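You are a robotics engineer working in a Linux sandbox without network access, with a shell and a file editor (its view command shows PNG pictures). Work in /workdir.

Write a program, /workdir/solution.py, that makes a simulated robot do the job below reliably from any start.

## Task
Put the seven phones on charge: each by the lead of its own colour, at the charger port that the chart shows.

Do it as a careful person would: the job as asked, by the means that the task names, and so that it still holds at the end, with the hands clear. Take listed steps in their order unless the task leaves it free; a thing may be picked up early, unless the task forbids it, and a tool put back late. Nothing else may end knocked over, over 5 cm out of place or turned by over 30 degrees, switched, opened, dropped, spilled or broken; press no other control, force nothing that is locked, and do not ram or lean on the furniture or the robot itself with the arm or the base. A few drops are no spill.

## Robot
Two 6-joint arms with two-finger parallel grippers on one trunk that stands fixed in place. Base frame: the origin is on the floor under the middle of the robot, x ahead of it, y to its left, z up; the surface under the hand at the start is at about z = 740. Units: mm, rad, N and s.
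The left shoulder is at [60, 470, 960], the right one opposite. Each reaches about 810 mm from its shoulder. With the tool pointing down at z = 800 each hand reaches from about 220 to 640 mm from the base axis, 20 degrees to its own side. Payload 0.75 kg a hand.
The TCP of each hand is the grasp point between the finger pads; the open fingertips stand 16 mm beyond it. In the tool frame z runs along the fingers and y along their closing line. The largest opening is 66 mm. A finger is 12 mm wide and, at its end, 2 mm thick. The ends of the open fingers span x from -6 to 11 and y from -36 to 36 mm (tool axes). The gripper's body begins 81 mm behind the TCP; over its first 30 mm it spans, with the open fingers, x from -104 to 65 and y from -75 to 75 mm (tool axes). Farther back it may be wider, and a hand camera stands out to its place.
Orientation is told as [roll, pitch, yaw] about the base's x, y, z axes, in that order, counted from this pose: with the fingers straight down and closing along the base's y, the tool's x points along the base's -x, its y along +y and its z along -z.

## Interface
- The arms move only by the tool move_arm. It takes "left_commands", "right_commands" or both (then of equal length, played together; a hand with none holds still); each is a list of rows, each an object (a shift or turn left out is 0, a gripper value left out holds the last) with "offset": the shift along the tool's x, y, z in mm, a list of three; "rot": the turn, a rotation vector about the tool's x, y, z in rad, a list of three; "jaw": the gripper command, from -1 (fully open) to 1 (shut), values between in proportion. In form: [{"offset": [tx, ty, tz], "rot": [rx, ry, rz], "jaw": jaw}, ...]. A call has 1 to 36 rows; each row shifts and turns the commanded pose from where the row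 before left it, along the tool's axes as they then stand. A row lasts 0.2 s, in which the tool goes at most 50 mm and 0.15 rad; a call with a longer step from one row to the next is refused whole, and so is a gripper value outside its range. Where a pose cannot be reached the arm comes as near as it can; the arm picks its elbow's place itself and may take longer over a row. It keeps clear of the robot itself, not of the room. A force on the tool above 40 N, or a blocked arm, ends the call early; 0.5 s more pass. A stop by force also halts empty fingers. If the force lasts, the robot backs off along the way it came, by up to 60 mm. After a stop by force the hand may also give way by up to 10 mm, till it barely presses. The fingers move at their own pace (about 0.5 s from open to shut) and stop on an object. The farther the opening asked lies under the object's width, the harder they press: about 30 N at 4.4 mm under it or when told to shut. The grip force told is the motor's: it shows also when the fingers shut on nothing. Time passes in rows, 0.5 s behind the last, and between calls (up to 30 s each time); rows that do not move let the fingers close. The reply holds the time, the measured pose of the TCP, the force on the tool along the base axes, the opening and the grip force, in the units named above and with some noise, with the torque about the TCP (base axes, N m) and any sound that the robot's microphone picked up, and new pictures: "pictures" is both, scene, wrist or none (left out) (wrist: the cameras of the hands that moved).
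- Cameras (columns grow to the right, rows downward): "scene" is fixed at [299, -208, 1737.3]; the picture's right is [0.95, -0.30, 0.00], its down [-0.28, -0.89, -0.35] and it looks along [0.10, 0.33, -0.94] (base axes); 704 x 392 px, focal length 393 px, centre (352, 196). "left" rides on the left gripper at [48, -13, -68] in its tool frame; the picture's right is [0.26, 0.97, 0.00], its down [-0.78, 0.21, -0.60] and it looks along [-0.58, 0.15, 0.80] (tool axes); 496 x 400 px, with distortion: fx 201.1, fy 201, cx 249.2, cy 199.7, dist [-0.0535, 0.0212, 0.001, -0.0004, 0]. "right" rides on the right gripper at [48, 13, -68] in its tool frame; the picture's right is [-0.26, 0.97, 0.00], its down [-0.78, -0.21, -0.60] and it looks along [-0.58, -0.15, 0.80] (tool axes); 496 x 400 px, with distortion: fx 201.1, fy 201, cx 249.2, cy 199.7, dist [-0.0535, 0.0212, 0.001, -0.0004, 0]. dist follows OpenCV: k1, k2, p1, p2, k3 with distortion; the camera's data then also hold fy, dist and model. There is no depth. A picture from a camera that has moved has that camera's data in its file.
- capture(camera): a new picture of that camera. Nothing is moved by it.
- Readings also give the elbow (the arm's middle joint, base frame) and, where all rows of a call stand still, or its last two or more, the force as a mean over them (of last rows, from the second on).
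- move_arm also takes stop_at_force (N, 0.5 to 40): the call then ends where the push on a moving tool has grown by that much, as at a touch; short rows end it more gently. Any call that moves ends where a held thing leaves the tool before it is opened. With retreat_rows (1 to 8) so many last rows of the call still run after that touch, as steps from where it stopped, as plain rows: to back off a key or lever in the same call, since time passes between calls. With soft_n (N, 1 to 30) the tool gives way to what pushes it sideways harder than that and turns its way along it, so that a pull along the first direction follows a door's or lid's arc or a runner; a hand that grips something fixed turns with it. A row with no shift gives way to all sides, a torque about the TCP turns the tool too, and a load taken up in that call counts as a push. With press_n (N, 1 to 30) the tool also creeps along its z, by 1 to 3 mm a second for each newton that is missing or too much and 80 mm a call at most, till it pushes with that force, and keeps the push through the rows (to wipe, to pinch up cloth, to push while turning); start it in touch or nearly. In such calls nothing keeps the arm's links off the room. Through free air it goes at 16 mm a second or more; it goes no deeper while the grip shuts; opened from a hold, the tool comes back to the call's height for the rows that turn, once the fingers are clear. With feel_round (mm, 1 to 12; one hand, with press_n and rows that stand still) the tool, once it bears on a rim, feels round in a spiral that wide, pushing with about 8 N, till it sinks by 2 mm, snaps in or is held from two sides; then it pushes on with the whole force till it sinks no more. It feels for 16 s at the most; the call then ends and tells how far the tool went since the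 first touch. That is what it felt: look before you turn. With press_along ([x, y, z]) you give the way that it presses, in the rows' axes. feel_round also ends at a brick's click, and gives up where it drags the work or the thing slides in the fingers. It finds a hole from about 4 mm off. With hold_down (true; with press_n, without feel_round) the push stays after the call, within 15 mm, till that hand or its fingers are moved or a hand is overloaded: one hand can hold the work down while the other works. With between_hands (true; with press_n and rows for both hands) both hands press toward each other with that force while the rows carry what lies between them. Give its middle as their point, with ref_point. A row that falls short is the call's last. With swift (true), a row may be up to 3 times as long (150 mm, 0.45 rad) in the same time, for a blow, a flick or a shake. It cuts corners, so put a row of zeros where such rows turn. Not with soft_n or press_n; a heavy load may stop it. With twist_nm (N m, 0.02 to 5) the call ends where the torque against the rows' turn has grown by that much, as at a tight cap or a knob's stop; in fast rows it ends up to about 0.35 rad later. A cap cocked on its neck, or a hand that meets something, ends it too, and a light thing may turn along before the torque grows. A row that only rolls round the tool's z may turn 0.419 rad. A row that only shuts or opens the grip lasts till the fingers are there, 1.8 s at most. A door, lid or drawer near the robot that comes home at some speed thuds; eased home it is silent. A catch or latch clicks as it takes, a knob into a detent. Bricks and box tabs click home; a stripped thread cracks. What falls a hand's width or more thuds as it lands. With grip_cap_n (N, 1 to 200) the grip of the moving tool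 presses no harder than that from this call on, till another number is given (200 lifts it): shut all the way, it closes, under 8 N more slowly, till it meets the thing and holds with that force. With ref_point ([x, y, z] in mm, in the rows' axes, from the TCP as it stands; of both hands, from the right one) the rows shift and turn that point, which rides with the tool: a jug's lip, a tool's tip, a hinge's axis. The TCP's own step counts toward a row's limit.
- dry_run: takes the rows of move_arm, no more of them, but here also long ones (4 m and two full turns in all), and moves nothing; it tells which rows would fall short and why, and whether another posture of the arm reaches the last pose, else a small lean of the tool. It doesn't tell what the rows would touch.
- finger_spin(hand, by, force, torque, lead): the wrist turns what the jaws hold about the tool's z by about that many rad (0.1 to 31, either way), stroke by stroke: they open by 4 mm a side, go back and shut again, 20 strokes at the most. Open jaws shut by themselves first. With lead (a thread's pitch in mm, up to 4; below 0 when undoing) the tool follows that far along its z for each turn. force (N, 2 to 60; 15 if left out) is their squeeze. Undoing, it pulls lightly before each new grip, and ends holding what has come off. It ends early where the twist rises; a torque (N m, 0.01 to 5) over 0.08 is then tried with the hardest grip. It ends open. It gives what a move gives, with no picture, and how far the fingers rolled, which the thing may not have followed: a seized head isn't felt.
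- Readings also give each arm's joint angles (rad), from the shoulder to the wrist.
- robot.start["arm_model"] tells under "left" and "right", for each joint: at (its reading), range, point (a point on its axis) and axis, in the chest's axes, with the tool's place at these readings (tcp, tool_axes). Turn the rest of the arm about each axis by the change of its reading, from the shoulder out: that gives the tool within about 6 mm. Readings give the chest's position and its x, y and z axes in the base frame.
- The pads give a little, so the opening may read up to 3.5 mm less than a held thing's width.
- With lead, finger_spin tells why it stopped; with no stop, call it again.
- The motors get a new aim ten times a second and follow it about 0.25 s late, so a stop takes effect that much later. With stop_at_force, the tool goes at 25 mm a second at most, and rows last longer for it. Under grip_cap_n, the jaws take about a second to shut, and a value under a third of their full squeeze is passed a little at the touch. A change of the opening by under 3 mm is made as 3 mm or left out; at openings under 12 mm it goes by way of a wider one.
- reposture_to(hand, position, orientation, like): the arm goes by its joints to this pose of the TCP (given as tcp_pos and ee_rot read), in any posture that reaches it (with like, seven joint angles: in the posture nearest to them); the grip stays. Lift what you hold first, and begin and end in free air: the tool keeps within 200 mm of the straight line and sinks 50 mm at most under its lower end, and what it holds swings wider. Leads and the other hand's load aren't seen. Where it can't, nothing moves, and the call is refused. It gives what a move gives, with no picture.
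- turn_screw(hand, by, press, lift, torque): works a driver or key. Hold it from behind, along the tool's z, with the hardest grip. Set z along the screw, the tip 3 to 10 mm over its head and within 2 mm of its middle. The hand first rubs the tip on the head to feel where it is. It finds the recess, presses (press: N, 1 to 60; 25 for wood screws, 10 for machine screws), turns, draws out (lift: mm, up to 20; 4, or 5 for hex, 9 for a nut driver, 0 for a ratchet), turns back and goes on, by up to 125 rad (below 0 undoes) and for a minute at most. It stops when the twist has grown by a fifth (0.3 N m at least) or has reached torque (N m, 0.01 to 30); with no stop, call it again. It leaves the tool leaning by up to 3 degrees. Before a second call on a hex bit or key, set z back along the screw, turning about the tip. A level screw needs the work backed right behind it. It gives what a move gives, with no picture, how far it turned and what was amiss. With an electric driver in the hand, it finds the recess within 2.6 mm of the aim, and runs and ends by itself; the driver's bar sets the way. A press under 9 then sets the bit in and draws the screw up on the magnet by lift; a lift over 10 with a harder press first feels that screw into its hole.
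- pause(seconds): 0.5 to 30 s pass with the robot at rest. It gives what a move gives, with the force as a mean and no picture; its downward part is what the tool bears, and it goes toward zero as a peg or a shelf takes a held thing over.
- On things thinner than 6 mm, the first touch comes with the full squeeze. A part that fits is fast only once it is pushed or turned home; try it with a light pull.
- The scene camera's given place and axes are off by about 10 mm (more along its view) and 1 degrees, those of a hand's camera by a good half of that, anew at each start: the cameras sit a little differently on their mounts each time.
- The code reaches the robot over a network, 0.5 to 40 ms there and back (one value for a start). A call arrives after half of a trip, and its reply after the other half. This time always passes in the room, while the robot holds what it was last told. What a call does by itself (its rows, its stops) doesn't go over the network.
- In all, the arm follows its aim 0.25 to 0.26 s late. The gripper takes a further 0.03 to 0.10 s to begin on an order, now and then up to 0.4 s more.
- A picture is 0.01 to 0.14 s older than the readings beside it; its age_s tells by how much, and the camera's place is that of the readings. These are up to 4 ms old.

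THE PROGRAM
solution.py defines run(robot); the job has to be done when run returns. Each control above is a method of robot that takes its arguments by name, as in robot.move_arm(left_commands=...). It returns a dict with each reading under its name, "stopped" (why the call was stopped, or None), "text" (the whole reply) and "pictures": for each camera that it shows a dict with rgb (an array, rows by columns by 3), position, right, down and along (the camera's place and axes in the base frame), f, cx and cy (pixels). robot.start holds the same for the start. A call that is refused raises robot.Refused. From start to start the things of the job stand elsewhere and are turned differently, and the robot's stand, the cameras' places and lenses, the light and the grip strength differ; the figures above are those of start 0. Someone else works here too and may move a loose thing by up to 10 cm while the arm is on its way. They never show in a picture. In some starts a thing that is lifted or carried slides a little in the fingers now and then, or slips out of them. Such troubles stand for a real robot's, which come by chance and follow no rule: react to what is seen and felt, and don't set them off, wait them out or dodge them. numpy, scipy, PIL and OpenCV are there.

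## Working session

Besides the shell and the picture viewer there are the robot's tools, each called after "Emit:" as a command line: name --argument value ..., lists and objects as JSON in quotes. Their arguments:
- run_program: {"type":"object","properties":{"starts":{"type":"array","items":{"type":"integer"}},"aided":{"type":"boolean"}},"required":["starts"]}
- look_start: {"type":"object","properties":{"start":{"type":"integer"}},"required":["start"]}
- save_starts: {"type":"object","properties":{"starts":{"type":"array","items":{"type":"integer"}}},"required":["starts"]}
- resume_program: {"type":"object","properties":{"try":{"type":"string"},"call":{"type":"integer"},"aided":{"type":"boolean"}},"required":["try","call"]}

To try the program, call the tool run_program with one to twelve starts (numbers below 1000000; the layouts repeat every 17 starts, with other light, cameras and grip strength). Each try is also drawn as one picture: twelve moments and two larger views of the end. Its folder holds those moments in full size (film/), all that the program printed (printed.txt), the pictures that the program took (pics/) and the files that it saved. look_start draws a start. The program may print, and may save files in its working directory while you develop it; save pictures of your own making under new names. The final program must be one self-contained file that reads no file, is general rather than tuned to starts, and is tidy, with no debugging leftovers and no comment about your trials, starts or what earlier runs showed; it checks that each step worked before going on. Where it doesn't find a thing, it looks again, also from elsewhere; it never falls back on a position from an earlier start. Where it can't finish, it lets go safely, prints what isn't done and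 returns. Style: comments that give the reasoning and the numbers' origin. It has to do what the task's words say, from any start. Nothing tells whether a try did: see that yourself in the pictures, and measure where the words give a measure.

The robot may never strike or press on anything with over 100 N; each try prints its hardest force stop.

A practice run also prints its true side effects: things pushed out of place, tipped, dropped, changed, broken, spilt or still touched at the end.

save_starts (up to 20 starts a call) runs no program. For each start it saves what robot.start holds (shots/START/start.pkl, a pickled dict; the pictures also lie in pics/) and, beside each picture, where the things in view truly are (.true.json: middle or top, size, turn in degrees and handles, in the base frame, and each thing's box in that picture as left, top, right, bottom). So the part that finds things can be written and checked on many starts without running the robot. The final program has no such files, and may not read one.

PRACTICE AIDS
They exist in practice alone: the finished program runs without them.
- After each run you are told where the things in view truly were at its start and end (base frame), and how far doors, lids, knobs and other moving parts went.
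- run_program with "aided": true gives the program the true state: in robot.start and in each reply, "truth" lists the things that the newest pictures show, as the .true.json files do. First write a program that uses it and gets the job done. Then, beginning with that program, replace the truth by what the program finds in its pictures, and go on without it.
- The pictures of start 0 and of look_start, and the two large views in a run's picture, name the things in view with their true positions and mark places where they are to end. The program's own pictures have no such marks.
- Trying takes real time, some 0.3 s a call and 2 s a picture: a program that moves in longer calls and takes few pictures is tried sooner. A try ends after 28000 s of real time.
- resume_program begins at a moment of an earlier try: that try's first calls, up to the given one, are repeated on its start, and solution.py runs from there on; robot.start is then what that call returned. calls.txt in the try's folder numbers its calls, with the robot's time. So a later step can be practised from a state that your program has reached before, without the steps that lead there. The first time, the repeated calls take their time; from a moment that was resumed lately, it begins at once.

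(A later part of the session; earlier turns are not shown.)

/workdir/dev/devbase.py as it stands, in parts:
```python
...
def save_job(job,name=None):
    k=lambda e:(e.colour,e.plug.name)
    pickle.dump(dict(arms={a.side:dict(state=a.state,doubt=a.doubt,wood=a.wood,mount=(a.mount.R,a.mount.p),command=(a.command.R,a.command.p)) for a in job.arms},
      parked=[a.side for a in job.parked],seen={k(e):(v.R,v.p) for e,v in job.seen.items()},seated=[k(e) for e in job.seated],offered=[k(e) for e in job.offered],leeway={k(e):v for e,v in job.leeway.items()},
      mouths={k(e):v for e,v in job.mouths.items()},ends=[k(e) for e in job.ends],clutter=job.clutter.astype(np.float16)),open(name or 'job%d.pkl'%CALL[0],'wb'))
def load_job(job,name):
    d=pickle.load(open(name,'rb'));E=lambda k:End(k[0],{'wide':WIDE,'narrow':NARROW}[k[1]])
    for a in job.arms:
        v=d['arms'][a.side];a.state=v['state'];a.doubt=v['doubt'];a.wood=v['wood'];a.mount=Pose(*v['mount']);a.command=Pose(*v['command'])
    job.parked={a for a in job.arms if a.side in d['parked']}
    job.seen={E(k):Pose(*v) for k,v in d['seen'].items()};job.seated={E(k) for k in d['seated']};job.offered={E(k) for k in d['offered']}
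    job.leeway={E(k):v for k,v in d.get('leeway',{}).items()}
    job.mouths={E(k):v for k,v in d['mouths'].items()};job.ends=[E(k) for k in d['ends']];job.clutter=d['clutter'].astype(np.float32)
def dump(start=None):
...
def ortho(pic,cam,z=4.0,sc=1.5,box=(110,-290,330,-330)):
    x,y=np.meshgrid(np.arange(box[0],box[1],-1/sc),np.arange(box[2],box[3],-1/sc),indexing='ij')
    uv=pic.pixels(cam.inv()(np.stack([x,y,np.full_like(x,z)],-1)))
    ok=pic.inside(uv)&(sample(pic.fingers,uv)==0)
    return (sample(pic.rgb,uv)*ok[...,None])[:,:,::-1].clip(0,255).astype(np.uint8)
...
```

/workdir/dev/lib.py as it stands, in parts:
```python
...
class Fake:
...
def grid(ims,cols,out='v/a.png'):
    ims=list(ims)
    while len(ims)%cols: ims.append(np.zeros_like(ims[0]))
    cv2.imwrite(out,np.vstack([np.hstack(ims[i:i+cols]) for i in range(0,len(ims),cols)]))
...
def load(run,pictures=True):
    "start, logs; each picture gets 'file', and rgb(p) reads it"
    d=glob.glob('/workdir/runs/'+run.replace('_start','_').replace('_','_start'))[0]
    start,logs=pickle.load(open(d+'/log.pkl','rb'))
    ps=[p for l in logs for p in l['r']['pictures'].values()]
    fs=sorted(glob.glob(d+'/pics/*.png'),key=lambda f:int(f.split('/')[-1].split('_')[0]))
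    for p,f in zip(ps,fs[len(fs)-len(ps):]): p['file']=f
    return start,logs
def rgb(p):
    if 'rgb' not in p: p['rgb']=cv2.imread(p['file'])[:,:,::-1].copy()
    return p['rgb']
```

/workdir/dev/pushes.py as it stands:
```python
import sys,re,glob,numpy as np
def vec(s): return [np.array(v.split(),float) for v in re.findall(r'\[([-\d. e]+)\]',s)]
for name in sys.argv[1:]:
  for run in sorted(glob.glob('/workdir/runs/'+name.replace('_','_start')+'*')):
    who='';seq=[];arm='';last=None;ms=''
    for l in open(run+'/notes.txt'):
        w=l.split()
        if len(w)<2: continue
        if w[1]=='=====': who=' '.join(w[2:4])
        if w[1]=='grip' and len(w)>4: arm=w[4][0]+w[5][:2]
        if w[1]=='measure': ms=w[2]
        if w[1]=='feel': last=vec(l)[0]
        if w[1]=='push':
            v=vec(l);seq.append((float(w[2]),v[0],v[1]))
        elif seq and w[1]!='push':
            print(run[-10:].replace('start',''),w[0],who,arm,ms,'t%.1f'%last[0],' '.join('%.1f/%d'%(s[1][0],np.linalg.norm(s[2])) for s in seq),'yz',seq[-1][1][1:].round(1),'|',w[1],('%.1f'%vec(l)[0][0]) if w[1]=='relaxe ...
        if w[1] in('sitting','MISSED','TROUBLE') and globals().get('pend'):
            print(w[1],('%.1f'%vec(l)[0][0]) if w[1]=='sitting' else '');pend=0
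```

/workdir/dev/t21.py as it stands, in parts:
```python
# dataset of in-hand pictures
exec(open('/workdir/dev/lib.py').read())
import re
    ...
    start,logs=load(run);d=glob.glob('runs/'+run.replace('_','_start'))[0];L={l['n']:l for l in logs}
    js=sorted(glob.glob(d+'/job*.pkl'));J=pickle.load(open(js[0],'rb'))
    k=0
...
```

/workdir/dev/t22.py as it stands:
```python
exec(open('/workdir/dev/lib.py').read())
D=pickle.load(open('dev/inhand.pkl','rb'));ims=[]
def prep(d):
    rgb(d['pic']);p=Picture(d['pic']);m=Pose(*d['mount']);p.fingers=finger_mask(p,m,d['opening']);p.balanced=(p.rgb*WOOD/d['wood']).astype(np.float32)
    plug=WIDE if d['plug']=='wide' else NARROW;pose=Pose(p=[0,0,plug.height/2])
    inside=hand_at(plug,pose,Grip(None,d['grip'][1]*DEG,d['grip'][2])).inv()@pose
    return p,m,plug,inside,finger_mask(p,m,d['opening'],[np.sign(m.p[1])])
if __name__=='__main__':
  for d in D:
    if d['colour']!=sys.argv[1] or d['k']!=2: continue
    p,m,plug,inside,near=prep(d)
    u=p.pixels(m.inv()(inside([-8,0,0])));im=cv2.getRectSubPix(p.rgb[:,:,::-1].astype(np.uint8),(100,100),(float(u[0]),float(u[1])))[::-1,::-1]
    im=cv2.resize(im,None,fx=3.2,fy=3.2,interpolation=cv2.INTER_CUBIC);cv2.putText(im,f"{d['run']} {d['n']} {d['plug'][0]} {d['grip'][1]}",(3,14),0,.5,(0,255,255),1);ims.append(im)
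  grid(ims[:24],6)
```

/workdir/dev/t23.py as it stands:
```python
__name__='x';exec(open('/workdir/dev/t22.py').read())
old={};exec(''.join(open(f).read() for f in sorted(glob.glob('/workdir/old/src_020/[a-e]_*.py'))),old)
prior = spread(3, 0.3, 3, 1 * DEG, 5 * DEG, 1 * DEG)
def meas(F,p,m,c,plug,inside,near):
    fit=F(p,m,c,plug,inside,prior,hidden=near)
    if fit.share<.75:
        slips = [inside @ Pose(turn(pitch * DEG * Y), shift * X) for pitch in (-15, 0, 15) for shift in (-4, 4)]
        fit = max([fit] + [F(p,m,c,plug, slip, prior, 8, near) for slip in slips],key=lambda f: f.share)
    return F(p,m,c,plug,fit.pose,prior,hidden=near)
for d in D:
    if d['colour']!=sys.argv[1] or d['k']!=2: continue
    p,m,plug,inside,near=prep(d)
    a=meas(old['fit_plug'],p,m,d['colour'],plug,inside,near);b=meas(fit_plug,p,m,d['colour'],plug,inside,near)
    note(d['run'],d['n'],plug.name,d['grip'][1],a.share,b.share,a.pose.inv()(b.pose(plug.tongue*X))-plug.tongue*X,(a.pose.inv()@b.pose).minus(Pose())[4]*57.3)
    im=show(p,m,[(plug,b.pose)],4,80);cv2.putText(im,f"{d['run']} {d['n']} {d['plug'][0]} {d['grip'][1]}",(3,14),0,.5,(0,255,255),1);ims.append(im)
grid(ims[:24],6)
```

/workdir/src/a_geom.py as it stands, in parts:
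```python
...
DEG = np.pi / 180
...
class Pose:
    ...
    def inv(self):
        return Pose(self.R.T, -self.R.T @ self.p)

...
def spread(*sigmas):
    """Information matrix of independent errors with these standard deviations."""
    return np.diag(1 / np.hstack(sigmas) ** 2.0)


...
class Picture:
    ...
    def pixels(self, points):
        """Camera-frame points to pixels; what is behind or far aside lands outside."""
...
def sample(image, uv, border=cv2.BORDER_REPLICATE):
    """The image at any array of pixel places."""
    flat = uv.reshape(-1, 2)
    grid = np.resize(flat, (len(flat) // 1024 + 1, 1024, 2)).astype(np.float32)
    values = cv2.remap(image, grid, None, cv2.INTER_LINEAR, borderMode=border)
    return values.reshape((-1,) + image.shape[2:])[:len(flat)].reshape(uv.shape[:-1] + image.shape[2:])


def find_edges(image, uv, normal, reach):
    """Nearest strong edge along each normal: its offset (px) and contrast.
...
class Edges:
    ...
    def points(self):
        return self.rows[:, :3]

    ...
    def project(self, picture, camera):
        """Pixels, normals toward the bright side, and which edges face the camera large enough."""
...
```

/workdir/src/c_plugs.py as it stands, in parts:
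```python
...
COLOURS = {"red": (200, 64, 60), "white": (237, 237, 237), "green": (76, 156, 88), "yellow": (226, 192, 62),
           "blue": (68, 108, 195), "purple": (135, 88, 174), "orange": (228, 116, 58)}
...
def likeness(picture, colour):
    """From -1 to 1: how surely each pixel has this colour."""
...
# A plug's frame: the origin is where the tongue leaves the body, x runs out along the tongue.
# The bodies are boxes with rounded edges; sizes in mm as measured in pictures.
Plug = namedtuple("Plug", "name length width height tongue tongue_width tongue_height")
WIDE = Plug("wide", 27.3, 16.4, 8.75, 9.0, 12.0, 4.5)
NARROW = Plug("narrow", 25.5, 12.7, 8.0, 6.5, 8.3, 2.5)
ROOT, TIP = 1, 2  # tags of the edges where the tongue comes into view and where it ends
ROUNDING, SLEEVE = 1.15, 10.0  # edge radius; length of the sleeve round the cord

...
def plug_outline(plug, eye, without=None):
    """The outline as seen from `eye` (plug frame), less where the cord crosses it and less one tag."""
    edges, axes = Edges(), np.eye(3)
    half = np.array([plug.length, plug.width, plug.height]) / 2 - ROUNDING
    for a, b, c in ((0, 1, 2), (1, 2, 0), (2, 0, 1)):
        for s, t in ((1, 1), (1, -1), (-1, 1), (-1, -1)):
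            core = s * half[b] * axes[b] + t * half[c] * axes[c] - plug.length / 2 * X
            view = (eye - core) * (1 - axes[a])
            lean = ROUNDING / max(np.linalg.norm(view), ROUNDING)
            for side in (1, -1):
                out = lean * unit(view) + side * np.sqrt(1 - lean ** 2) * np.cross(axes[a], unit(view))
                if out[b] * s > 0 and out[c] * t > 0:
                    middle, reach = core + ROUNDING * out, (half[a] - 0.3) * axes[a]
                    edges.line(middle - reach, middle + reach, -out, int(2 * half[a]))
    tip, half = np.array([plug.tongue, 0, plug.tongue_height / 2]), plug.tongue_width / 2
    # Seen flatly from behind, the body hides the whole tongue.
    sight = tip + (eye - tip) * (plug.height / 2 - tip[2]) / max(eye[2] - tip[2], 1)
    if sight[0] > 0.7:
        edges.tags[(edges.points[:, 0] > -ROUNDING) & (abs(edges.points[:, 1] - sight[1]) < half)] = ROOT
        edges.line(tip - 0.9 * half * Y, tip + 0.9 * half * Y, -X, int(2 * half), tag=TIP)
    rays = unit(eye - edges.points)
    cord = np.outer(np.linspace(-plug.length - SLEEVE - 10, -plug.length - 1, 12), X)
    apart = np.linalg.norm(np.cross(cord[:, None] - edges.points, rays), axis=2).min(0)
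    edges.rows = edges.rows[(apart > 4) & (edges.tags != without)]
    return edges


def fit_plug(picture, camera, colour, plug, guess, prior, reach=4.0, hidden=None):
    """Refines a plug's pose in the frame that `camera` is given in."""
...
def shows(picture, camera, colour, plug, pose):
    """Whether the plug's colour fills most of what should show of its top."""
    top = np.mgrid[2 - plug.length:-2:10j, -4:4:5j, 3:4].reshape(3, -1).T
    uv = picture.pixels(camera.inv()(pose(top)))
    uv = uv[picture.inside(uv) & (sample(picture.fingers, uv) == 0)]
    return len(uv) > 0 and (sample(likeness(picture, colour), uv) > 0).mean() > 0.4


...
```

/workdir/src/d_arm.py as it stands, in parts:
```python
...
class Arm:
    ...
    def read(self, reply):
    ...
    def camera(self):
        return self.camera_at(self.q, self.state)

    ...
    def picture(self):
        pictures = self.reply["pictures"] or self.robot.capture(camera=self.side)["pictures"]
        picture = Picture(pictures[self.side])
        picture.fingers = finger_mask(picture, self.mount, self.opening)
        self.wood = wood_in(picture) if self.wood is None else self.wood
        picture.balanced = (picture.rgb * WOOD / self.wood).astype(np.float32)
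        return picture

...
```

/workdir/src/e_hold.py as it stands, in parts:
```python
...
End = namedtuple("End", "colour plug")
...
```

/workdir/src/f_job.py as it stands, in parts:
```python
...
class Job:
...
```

View /workdir/v/a.png

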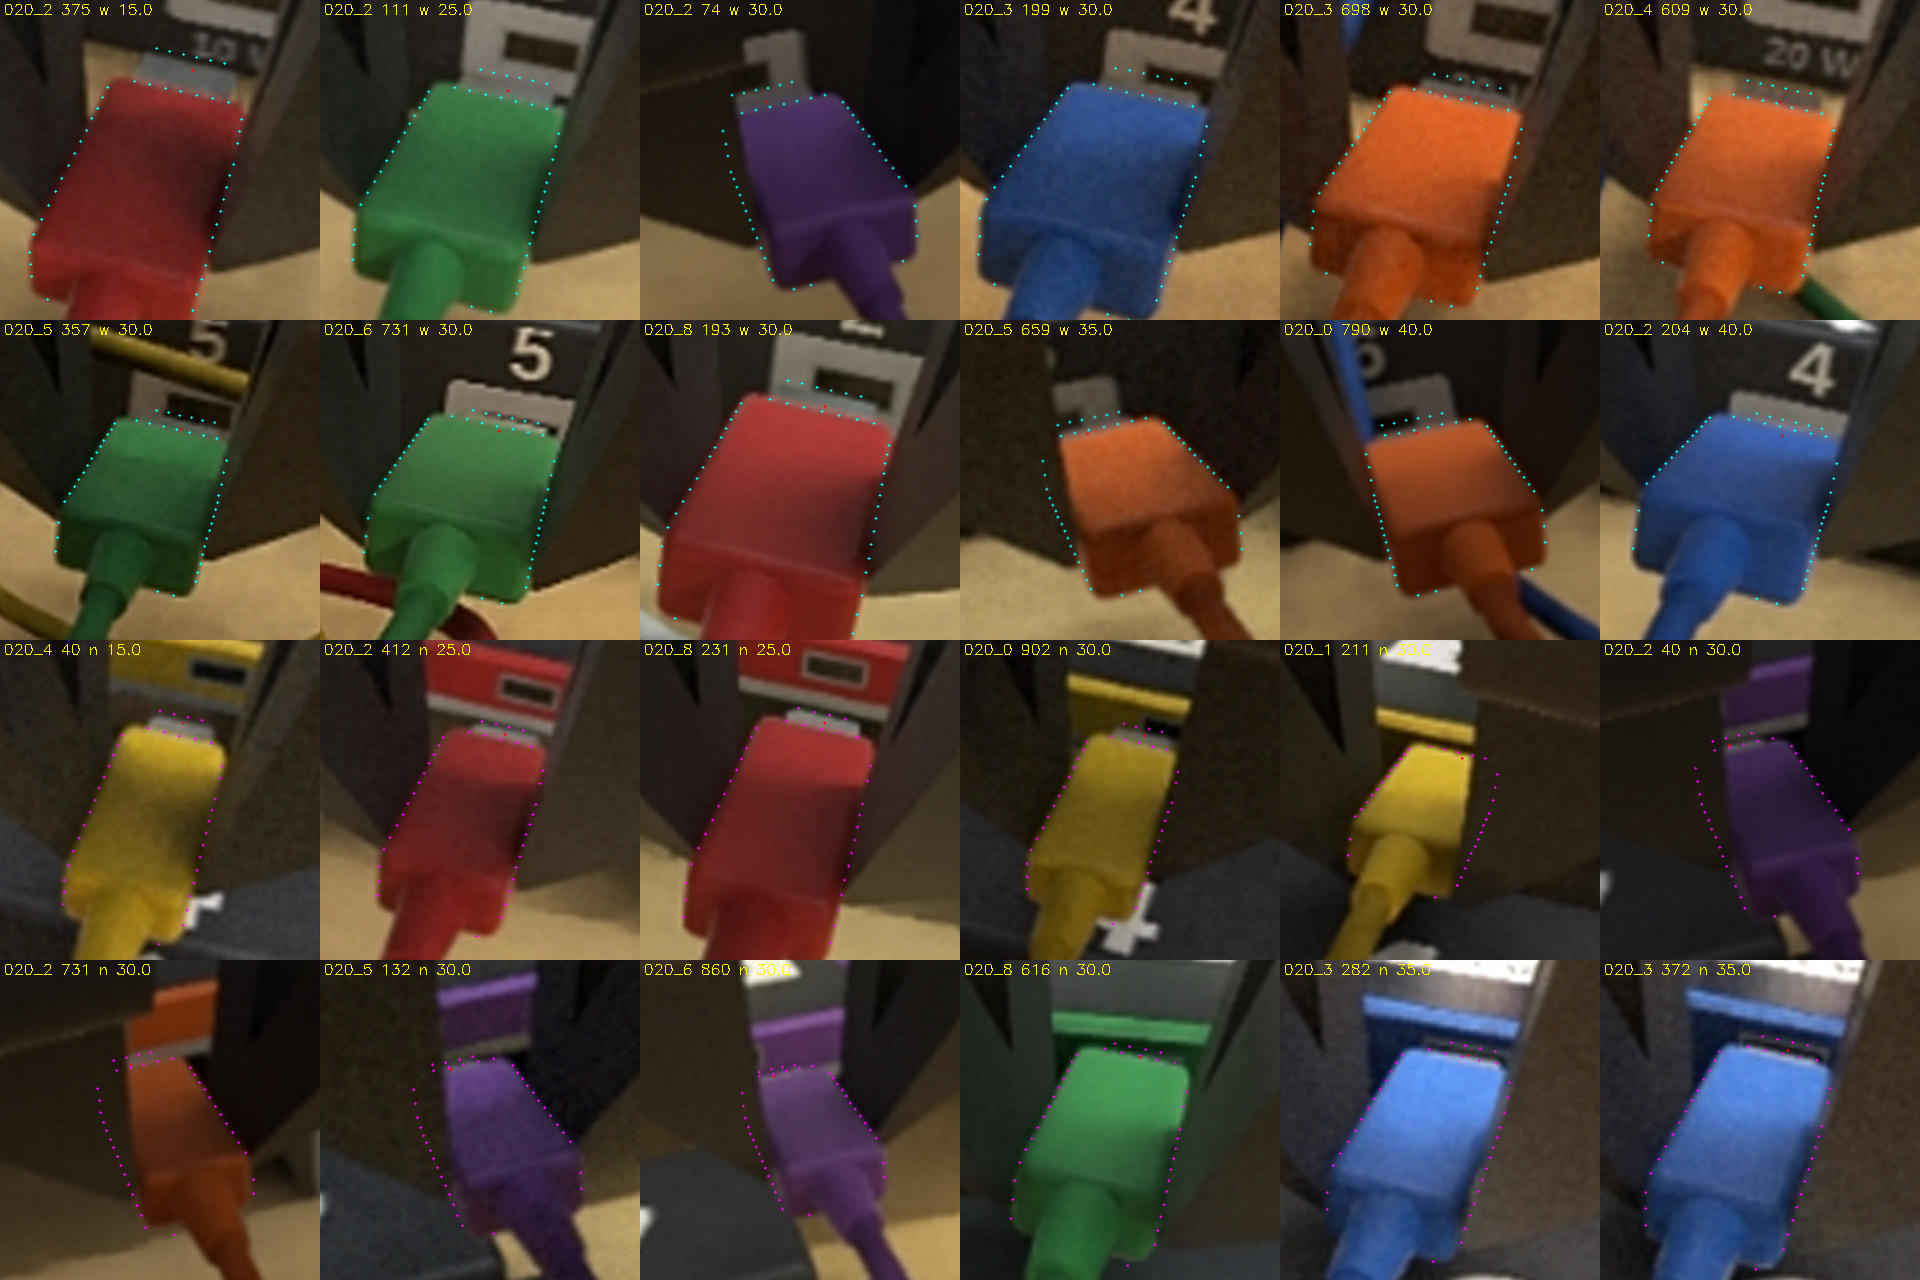

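```bash
cd /workdir; cat > dev/t25.py <<'E'
__name__='x';exec(open('/workdir/dev/t22.py').read())
prior = spread(3, 0.3, 3, 1 * DEG, 5 * DEG, 1 * DEG)
R={'wide':[],'narrow':[]}
for d in D:
    if d['colour']=='white' or d['k']!=1: continue
    p,m,plug,inside,near=prep(d)
    b=fit_plug(p,m,d['colour'],plug,inside,prior,8,hidden=near);b=fit_plug(p,m,d['colour'],plug,b.pose,prior,hidden=near)
    if b.share<.9: continue
    eye=b.pose.inv()@m;e=plug_outline(plug,eye.p);k=e.tags==TIP
    if not k.any(): continue
    uv,n,sh=e.project(p,eye);off,c=find_edges(p.value,uv[k],n[k],2.5)
    dz=((p.pixels(eye.inv()(e.points[k]+Z*.1))-uv[k])*n[k]).sum(1).mean()*10;dx=((p.pixels(eye.inv()(e.points[k]+X*.1))-uv[k])*n[k]).sum(1).mean()*10
    if np.median(c)>15 and off.std()<.5: R[plug.name].append((np.median(off),dx,dz,np.median(off)/dz,np.median(off)/dx,d['grip'][1]))
for k in R: print(k);print(np.array(R[k]))
E
python dev/t25.py
```

```text
wide
[[ 1.48 -0.51 -1.76 -0.84 -2.92 40.  ]
 [-0.13 -0.77 -1.53  0.09  0.17 30.  ]
 [ 1.46 -0.55 -1.78 -0.82 -2.64 40.  ]
 [ 1.71 -1.2  -1.52 -1.12 -1.43 15.  ]
 [-2.5  -0.82 -1.8   1.39  3.05 30.  ]
 [ 2.5  -0.64 -1.9  -1.32 -3.91 30.  ]
 [ 0.88 -0.47 -1.74 -0.51 -1.88 40.  ]
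 [-1.79 -0.73 -1.63  1.1   2.44 30.  ]
 [ 0.92 -0.61 -1.49 -0.62 -1.52 30.  ]
 [ 1.41 -1.05 -1.41 -1.   -1.34 15.  ]
 [-1.1  -0.51 -1.71  0.64  2.16 30.  ]
 [ 1.01 -0.61 -1.73 -0.58 -1.66 30.  ]]
narrow
[[ 1.29 -1.06 -1.38 -0.94 -1.22 20.  ]
 [ 1.5  -0.77 -1.55 -0.97 -1.95 30.  ]
 [ 1.36 -1.04 -1.41 -0.96 -1.3  30.  ]
 [ 1.86 -0.8  -1.53 -1.22 -2.33 30.  ]
 [ 1.38 -0.78 -1.64 -0.84 -1.76 30.  ]
 [ 1.12 -1.03 -1.6  -0.7  -1.09 25.  ]
 [ 1.95 -0.92 -1.8  -1.08 -2.12 30.  ]
 [ 0.56 -1.04 -1.76 -0.32 -0.54 25.  ]
 [ 1.4  -1.21 -1.49 -0.94 -1.16 15.  ]
 [ 1.45 -0.79 -1.66 -0.87 -1.82 30.  ]
 [ 1.73 -0.83 -1.62 -1.07 -2.09 30.  ]
 [ 1.32 -0.7  -1.48 -0.89 -1.88 30.  ]
 [ 0.93 -1.31 -1.72 -0.54 -0.71 30.  ]
 [ 0.59 -1.17 -1.81 -0.33 -0.51 25.  ]
 [ 2.08 -0.79 -1.49 -1.4  -2.62 30.  ]
 [-0.52 -1.18 -1.91  0.27  0.44 25.  ]
 [ 1.89 -0.93 -1.87 -1.01 -2.03 30.  ]
 [ 2.55 -1.   -1.85 -1.38 -2.55 30.  ]]
```

```bash
cd /workdir; sed -i 's/9.0, 12.0, 4.5)/9.0, 12.0, 2.7)/; s/6.5, 8.3, 2.5)/6.5, 8.3, 0.7)/; s/tongue_width tongue_height/tip_width tip_height/; s/plug.tongue_height/plug.tip_height/; s/plug.tongue_width/plug.tip_width/' src/c_plugs.py; python dev/t23.py white
```

```text
020_0 114 narrow 15.00 0.88 0.90 [-1.07  0.77 -2.71] 6.92
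020_0 183 wide 25.00 1.00 1.00 [-0.16 -0.02 -0.04] 0.38
020_1 281 narrow 30.00 0.95 0.95 [ 0. -0.  0.] 0.00
020_1 318 wide 30.00 0.96 0.98 [ 0.18 -0.02  0.05] -0.39
020_2 450 narrow 30.00 1.00 1.00 [-0.  0. -0.] 0.00
020_2 484 wide 30.00 0.90 1.00 [-0.5   0.89 -2.33] 4.66
020_2 608 wide 25.00 0.88 0.95 [-0.78  1.19 -3.4 ] 6.96
020_2 654 wide 20.00 0.92 0.89 [-0.01  0.08 -0.36] 0.78
020_3 599 narrow 15.00 0.87 0.90 [-1.58  0.32 -0.91] 0.29
020_3 636 wide 20.00 0.81 0.94 [ 0.03 -0.2   0.75] -2.94
020_4 289 narrow 30.00 0.93 0.93 [-0.  0. -0.] 0.00
020_4 325 wide 25.00 0.87 0.84 [0.06 0.   0.01] -0.16
020_5 42 narrow 30.00 0.95 0.95 [-0.15  0.    0.02] -0.01
020_5 78 wide 25.00 0.89 0.91 [-0.1   0.01 -0.02] 0.23
020_5 757 narrow 30.00 0.86 0.86 [0. 0. 0.] 0.00
020_6 234 narrow 15.00 0.84 0.92 [-0.53  0.51 -2.09] 4.95
020_6 365 narrow 15.00 0.93 1.00 [-0.89  0.47 -1.9 ] 5.99
020_6 499 narrow 15.00 0.88 0.94 [-0.11  0.57 -2.19] 3.97
020_6 638 narrow 15.00 0.90 0.98 [ 0.02  0.57 -2.06] 3.15
020_6 694 wide 25.00 0.96 0.89 [ 0.09 -0.01  0.  ] -0.12
020_8 42 narrow 15.00 0.98 1.00 [ 0.08 -0.05  0.24] -1.46
020_8 77 wide 30.00 0.92 0.77 [ 0.01 -0.01  0.03] -0.09
```

View /workdir/v/a.png

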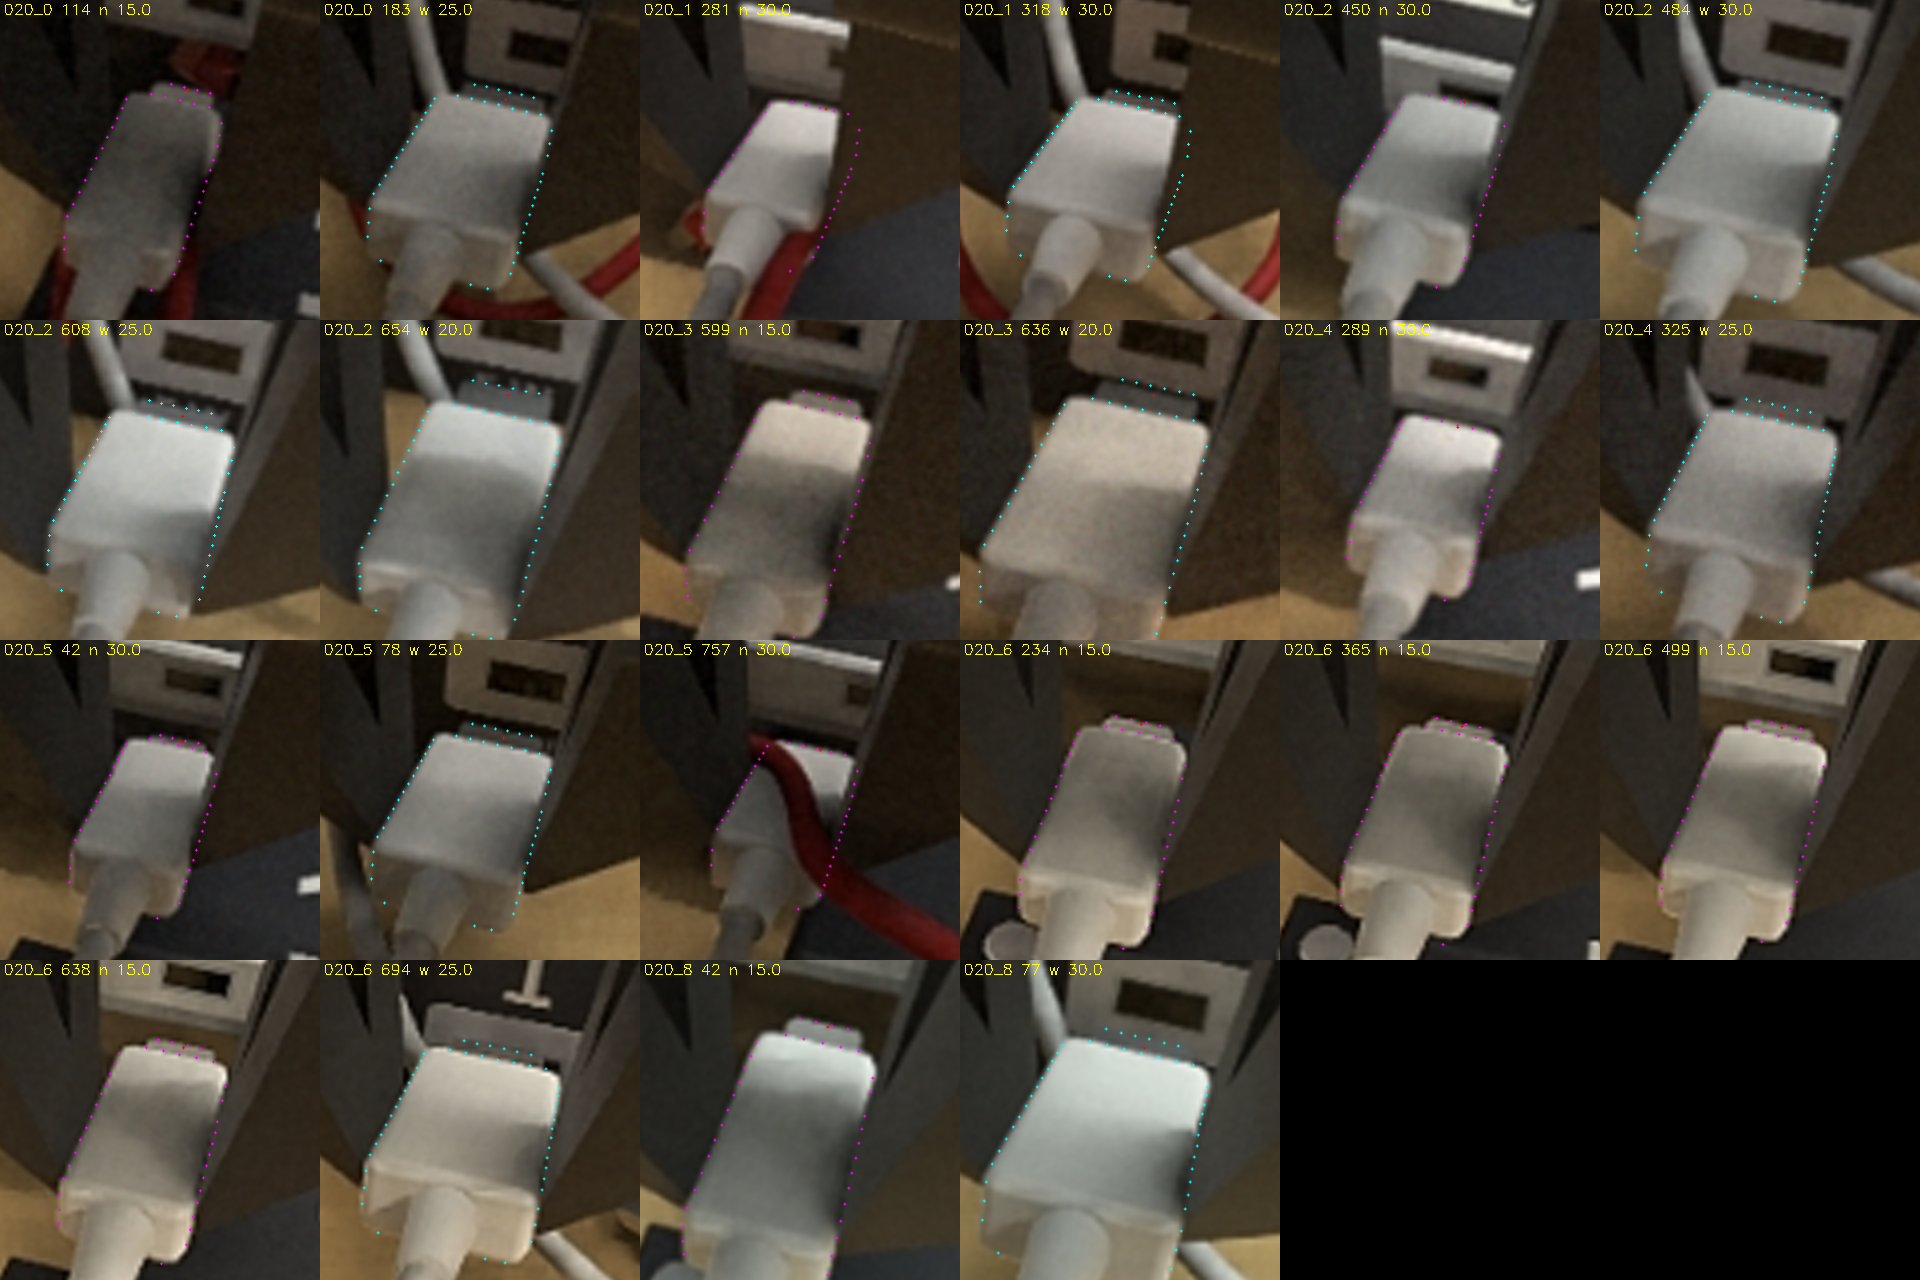

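```bash
cd /workdir; python dev/pushes.py 020 > /tmp/p.txt; wc -l /tmp/p.txt; grep -v white /tmp/p.txt | awk '{f=($NF=="MISSED"||$NF=="TROUBLE"|| $NF<-1.8)} f||p{print} {p=f}' | cut -c1-230
```

```text
143 /tmp/p.txt
020_0 #529 blue narrow l40 0.89 t-0.5 0.5/17 0.6/19 0.7/21 0.8/11 1.1/28 1.6/32 1.7/35 1.4/9 yz [-1.6  0.1] | relaxed 1.1 MISSED 
020_0 #551 blue narrow l40 0.96 t-0.5 -0.1/20 0.0/22 0.1/22 0.2/25 0.2/34 0.3/32 0.4/36 0.1/10 yz [-1.1 -0.4] | relaxed 0.2 MISSED 
020_0 #565 blue narrow l40 0.89 t-1.9 -0.1/8 -0.0/20 yz [2.6 0.4] | relaxed 0.1 MISSED 
020_0 #587 blue narrow l40 0.87 t0.4 0.1/15 0.5/5 1.4/19 1.8/22 2.2/30 2.4/25 2.8/31 6.6/29 yz [-0.3 -0.5] | relaxed 6.8 sitting -2.2
020_0 #660 purple wide r30 0.98 t0.6 1.1/10 1.7/11 2.6/17 4.0/20 4.6/25 5.4/28 5.5/31 9.1/25 9.2/30 yz [-0.4 -1.1] | relaxed 9.1 sitting -1.1
020_0 #849 orange narrow r30 0.88 t-0.5 0.6/5 0.6/18 0.7/22 0.8/17 1.5/20 2.0/21 2.0/33 2.1/32 2.1/35 2.3/29 2.2/3 yz [ 0.1 -0.8] | relaxed 2.2 MISSED 
020_0 #872 orange narrow r30 0.93 t-0.1 0.9/10 1.4/15 1.8/17 2.2/19 2.2/22 4.1/22 4.3/25 7.1/26 7.1/33 yz [ 0.1 -0.8] | relaxed 7.0 sitting -0.2
020_1 #70 purple narrow r40 0.92 t0.9 1.0/13 1.3/14 1.4/16 2.9/19 3.3/24 3.7/27 3.9/31 3.9/32 4.0/33 4.1/38 4.2/36 4.2/37 4.3/37 4.0/2 yz [ 0.6 -1.4] | relaxed 4.0 sitting -5.9
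020_1 #98 purple narrow r30 0.93 t0.9 0.9/7 1.1/5 1.2/10 1.2/11 1.4/15 1.4/20 1.6/22 1.8/28 2.2/34 2.3/32 2.4/37 2.6/32 2.3/5 yz [0.6 1.1] | relaxed 2.3 020_1 #121 purple narrow r30 0.88 t-0.9 -0.3/12 0.7/12 0.8/21 0.9/25 2.4/21 6
020_1 #197 yellow narrow l30 1.00 t0.0 0.6/11 1.1/18 1.2/18 1.4/10 1.5/22 4.4/18 4.6/27 yz [-0.9  0.1] | relaxed 4.0 sitting -3.2
020_1 #226 yellow narrow l30 1.00 t0.0 2.7/4 2.8/9 2.7/7 2.8/12 2.9/10 3.0/19 3.3/18 3.4/14 3.7/24 5.8/23 5.9/29 6.2/31 6.3/32 6.3/35 yz [-1.6 -0.5] | relaxed 5.3 sitting -1.0
020_1 #601 green wide l30 0.85 t-1.2 -0.6/10 0.1/9 0.8/17 1.1/13 1.8/23 2.3/17 2.4/30 4.5/22 6.9/24 7.0/30 yz [-0.9 -1. ] | relaxed 6.4 sitting -2.1
020_1 #672 green narrow l30 0.86 t2.1 2.1/16 2.3/14 2.4/20 2.6/21 4.2/19 5.1/27 5.2/31 yz [-1.2 -0.9] | relaxed 4.8 sitting -3.4
020_1 #698 green narrow l30 0.97 t2.1 1.4/3 1.5/2 1.5/6 1.6/5 1.7/12 1.8/13 2.0/18 2.0/17 2.3/17 3.8/21 5.1/25 5.3/32 yz [-1.3  0.3] | relaxed 4.5 sitting -0.7
020_1 #799 blue narrow l40 0.86 t1.9 2.6/13 2.8/10 3.1/26 3.6/15 5.5/27 9.7/30 yz [-0.4 -1.2] | relaxed 8.8 MISSED 
020_1 #821 blue narrow l40 0.98 t1.1 1.1/4 1.3/11 1.8/24 2.1/14 2.3/21 7.2/24 8.5/36 yz [-0.7 -1.1] | relaxed 7.6 sitting -2.0
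020_1 #862 orange wide r40 0.98 t0.2 0.9/14 1.2/18 2.2/18 2.4/21 3.1/22 3.2/27 3.3/25 6.7/27 7.8/35 yz [ 0.7 -0.4] | relaxed 7.7 sitting -0.6
020_2 #268 blue narrow l40 0.93 t0.2 0.4/10 0.4/13 0.5/17 0.5/24 0.7/14 0.7/25 1.1/33 1.1/38 1.2/31 0.6/7 yz [-3.  -0.1] | relaxed -1.3 MISSED 
020_2 #288 blue narrow l40 0.98 t-1.2 -0.5/14 0.2/18 0.5/22 0.6/22 0.8/22 4.1/24 6.6/31 yz [ 0.4 -0.7] | relaxed 6.4 sitting -1.8
020_3 #268 blue narrow l35 0.86 t3.8 4.2/7 5.0/6 6.1/13 6.9/18 7.6/23 7.8/24 7.8/28 8.1/31 8.2/34 yz [-0.5 -1.4] | relaxed 8.0 sitting -5.9
020_3 #298 blue narrow l35 0.97 t3.8 1.5/5 1.6/12 1.7/11 1.7/7 1.8/12 1.8/11 1.8/17 1.9/25 1.9/30 2.1/29 2.3/27 3.0/37 2.9/35 3.3/38 3.1/2 yz [-0.4 -0.5] | relaxed 2.8 sitting -5.8
020_3 #328 blue narrow l35 1.00 t3.8 1.7/4 1.7/11 1.8/10 1.8/11 1.9/15 1.9/12 2.0/22 2.1/24 2.2/29 2.3/34 2.5/34 2.7/33 2.7/29 2.8/34 2.6/3 yz [-1.  -0.3] | relaxed 2.5 sitting -5.9
020_3 #358 blue narrow l35 1.00 t3.8 1.6/5 1.6/5 1.7/6 1.6/12 1.6/13 1.8/15 1.8/23 1.9/26 2.0/30 2.3/31 2.4/33 2.6/29 2.6/30 2.7/33 2.5/3 yz [-0.9 -0. ] | relaxed 2.4 sitting -5.8
020_3 #387 blue narrow l35 1.00 t3.8 1.5/9 1.4/5 1.5/8 1.5/9 1.5/10 1.6/18 1.6/20 1.7/24 1.8/29 1.8/26 2.0/32 2.2/34 2.7/37 2.4/2 yz [-0.5 -0.6] | relaxed 2.3 020_3 #412 blue narrow l35 0.92 t-0.2 -0.3/15 0.3/16 0.6/7 0.7/18 0.4/2
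020_4 #244 red narrow l25 0.91 t2.4 2.8/9 3.3/12 3.8/14 4.2/17 4.9/19 5.3/19 5.5/20 8.2/18 9.5/25 9.6/29 yz [ 0.6 -0.6] | relaxed 9.4 MISSED 
020_4 #273 red narrow l25 0.98 t3.0 3.4/13 3.8/14 4.5/18 4.6/16 4.8/16 5.2/20 5.5/22 5.7/23 6.3/26 6.4/29 7.0/30 7.3/28 8.9/34 yz [ 0.3 -0.2] | relaxed 8.7 sitting -0.8
020_8 #495 blue narrow l40 0.92 t0.1 0.8/4 0.9/15 1.0/16 1.5/12 1.7/24 3.4/22 7.0/25 8.0/33 yz [-1.2 -0.5] | relaxed 7.8 sitting -2.0
020_8 #534 orange wide r35 1.00 t-0.2 0.0/14 0.1/13 0.6/14 0.6/24 0.7/27 3.5/27 6.4/25 8.7/30 yz [0.2 0.3] | relaxed 8.6 sitting -0.6
020_8 #637 green narrow l30 0.95 t0.9 1.8/4 1.8/5 1.9/7 2.0/7 2.1/14 2.0/17 2.1/17 3.2/14 3.4/20 3.5/20 3.7/26 3.7/29 3.6/31 3.7/32 3.8/29 3.8/35 3.9/36 3.9/38 4.0/37 3.5/6 yz [-0.5 -0.4] | relaxed 3.3 sitting -2.0
020_8 #667 green narrow l30 1.00 t0.9 3.4/4 3.3/4 3.4/4 3.5/9 3.5/7 3.6/11 3.6/10 3.8/16 3.8/18 3.8/20 3.8/22 3.9/26 4.0/25 4.2/32 4.5/35 yz [-0.8 -0.1] | relaxed 3.9 sitting -1.7
```

```bash
cd /workdir; python - <<'E'
s=open('src/c_plugs.py').read()
s+='''

def trace_cord(picture, camera, colour, start, headings):
    """The way of a cord over the table, in 5 mm steps, from a point on it for as far as it shows.

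    A beam search keeps the smooth ways that stay on the cord's colour; so it goes straight on at crossings.
    """
    like = np.where(picture.fingers, -0.3, cv2.GaussianBlur(likeness(picture, colour), (0, 0), 0.7)).astype(np.float32)
    start = camera.p + (start - camera.p) * (camera.p[2] - 2) / (camera.p[2] - start[2])
    bends = np.arange(-24, 25, 8) * DEG
    paths, scores = np.tile(start, (len(headings), 1, 1)), np.zeros(len(headings))
    best = 0, paths[0]
    for _ in range(int(CORD / 5)):
        parent = np.repeat(np.arange(len(paths)), len(bends))
        headings = (headings[:, None] + bends).ravel()
        heads = paths[parent, -1] + 5 * np.c_[np.cos(headings), np.sin(headings), 0 * headings]
        gain = sample(like, picture.pixels(camera.inv()(heads)))
        walked = (np.linalg.norm(paths[parent] - heads[:, None], axis=2) < 4).any(1)
        scores = scores[parent] + np.where(walked, -0.5, np.minimum(gain + 0.3, 1)) - 2 * np.resize(bends, len(heads)) ** 2
        ranked = np.argsort(-scores)
        _, firsts = np.unique(np.c_[heads[:, :2] / 2, headings / 0.2][ranked].round(), axis=0, return_index=True)
        keep = ranked[np.sort(firsts)[:300]]
        paths = np.concatenate([paths[parent[keep]], heads[keep, None]], 1)
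        headings, scores = headings[keep], scores[keep]
        if scores[0] > best[0]:
            best = scores[0], paths[0]
    return best[1]
'''
s=s.replace("ROUNDING, SLEEVE = 1.15, 10.0  # edge radius; length of the sleeve round the cord","ROUNDING, SLEEVE, CORD = 1.15, 10.0, 390.0  # edge radius; lengths of the cord's sleeves and of the cord")
open('src/c_plugs.py','w').write(s)
E
cat > dev/t26.py <<'E'
# trace cords in overview pictures
exec(open('/workdir/dev/lib.py').read())
ims=[]
for arg in sys.argv[1:]:
    run,call=arg.split(':');start,logs=load(run);d=glob.glob('runs/'+run.replace('_','_start'))[0]
    js=sorted((int(f.split('job')[-1][:-4]),f) for f in glob.glob(d+'/job*.pkl'));n,f=[j for j in js if j[0]>=int(call)][0]
    job=Job(Fake(start));load_job(job,f);l=logs[n-1];side=list(l['r']['pictures'])[0];arm=job.arms[side=='right'];arm.q=None;arm.read(l['r']);rgb(l['r']['pictures'][side]);p=arm.picture()
    im=ortho(p,arm.camera,2,1.5).copy();t=time.time()
    for c in COLOURS:
        for plug in (WIDE,NARROW):
            e=End(c,plug)
            if e in job.seated and abs(job.mouths[e][1]-arm.camera.p[1])<200:
                path=trace_cord(p,arm.camera,c,job.mouths[e]-(plug.length+SLEEVE)*X,np.pi+np.arange(-20,21,10)*DEG)
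                print(run,n,c,plug.name,len(path)*5,end='; ')
                for q in path: cv2.circle(im,(int((330-q[1])*1.5),int((110-q[0])*1.5)),1,(0,0,0),-1)
                cv2.circle(im,(int((330-q[1])*1.5),int((110-q[0])*1.5)),9,COLOURS[c][::-1],2);break
    print(time.time()-t);ims.append(im)
grid(ims,2)
E
sed -i "s/job.ends=\[E(k) for k in d\['ends'\]\];//; s/ends=\[k(e) for e in job.ends\],//" dev/devbase.py
python dev/t26.py 020_4:560 020_5:500 020_6:200 020_8:640 020_0:700 020_1:700
```

```text
020_4 578 red wide 5; 020_4 578 white wide 390; 020_4 578 green wide 395; 020_4 578 yellow wide 395; 020_4 578 blue wide 395; 020_4 578 purple wide 245; 2.1281533241271973
020_5 507 red wide 20; 020_5 507 white wide 350; 020_5 507 green wide 5; 020_5 507 yellow wide 395; 020_5 507 purple wide 235; 1.917614459991455
020_6 209 red wide 395; 020_6 209 yellow wide 275; 0.7431111335754395
020_8 642 red wide 200; 020_8 642 white wide 395; 020_8 642 green wide 395; 020_8 642 yellow wide 395; 020_8 642 blue wide 395; 020_8 642 purple wide 205; 020_8 642 orange wide 230; 2.511077880859375
020_0 724 green wide 350; 020_0 724 yellow wide 340; 020_0 724 blue wide 395; 020_0 724 purple wide 280; 1.389373540878296
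020_1 703 white wide 395; 020_1 703 green wide 395; 020_1 703 yellow wide 395; 020_1 703 purple wide 215; 1.4118781089782715
```

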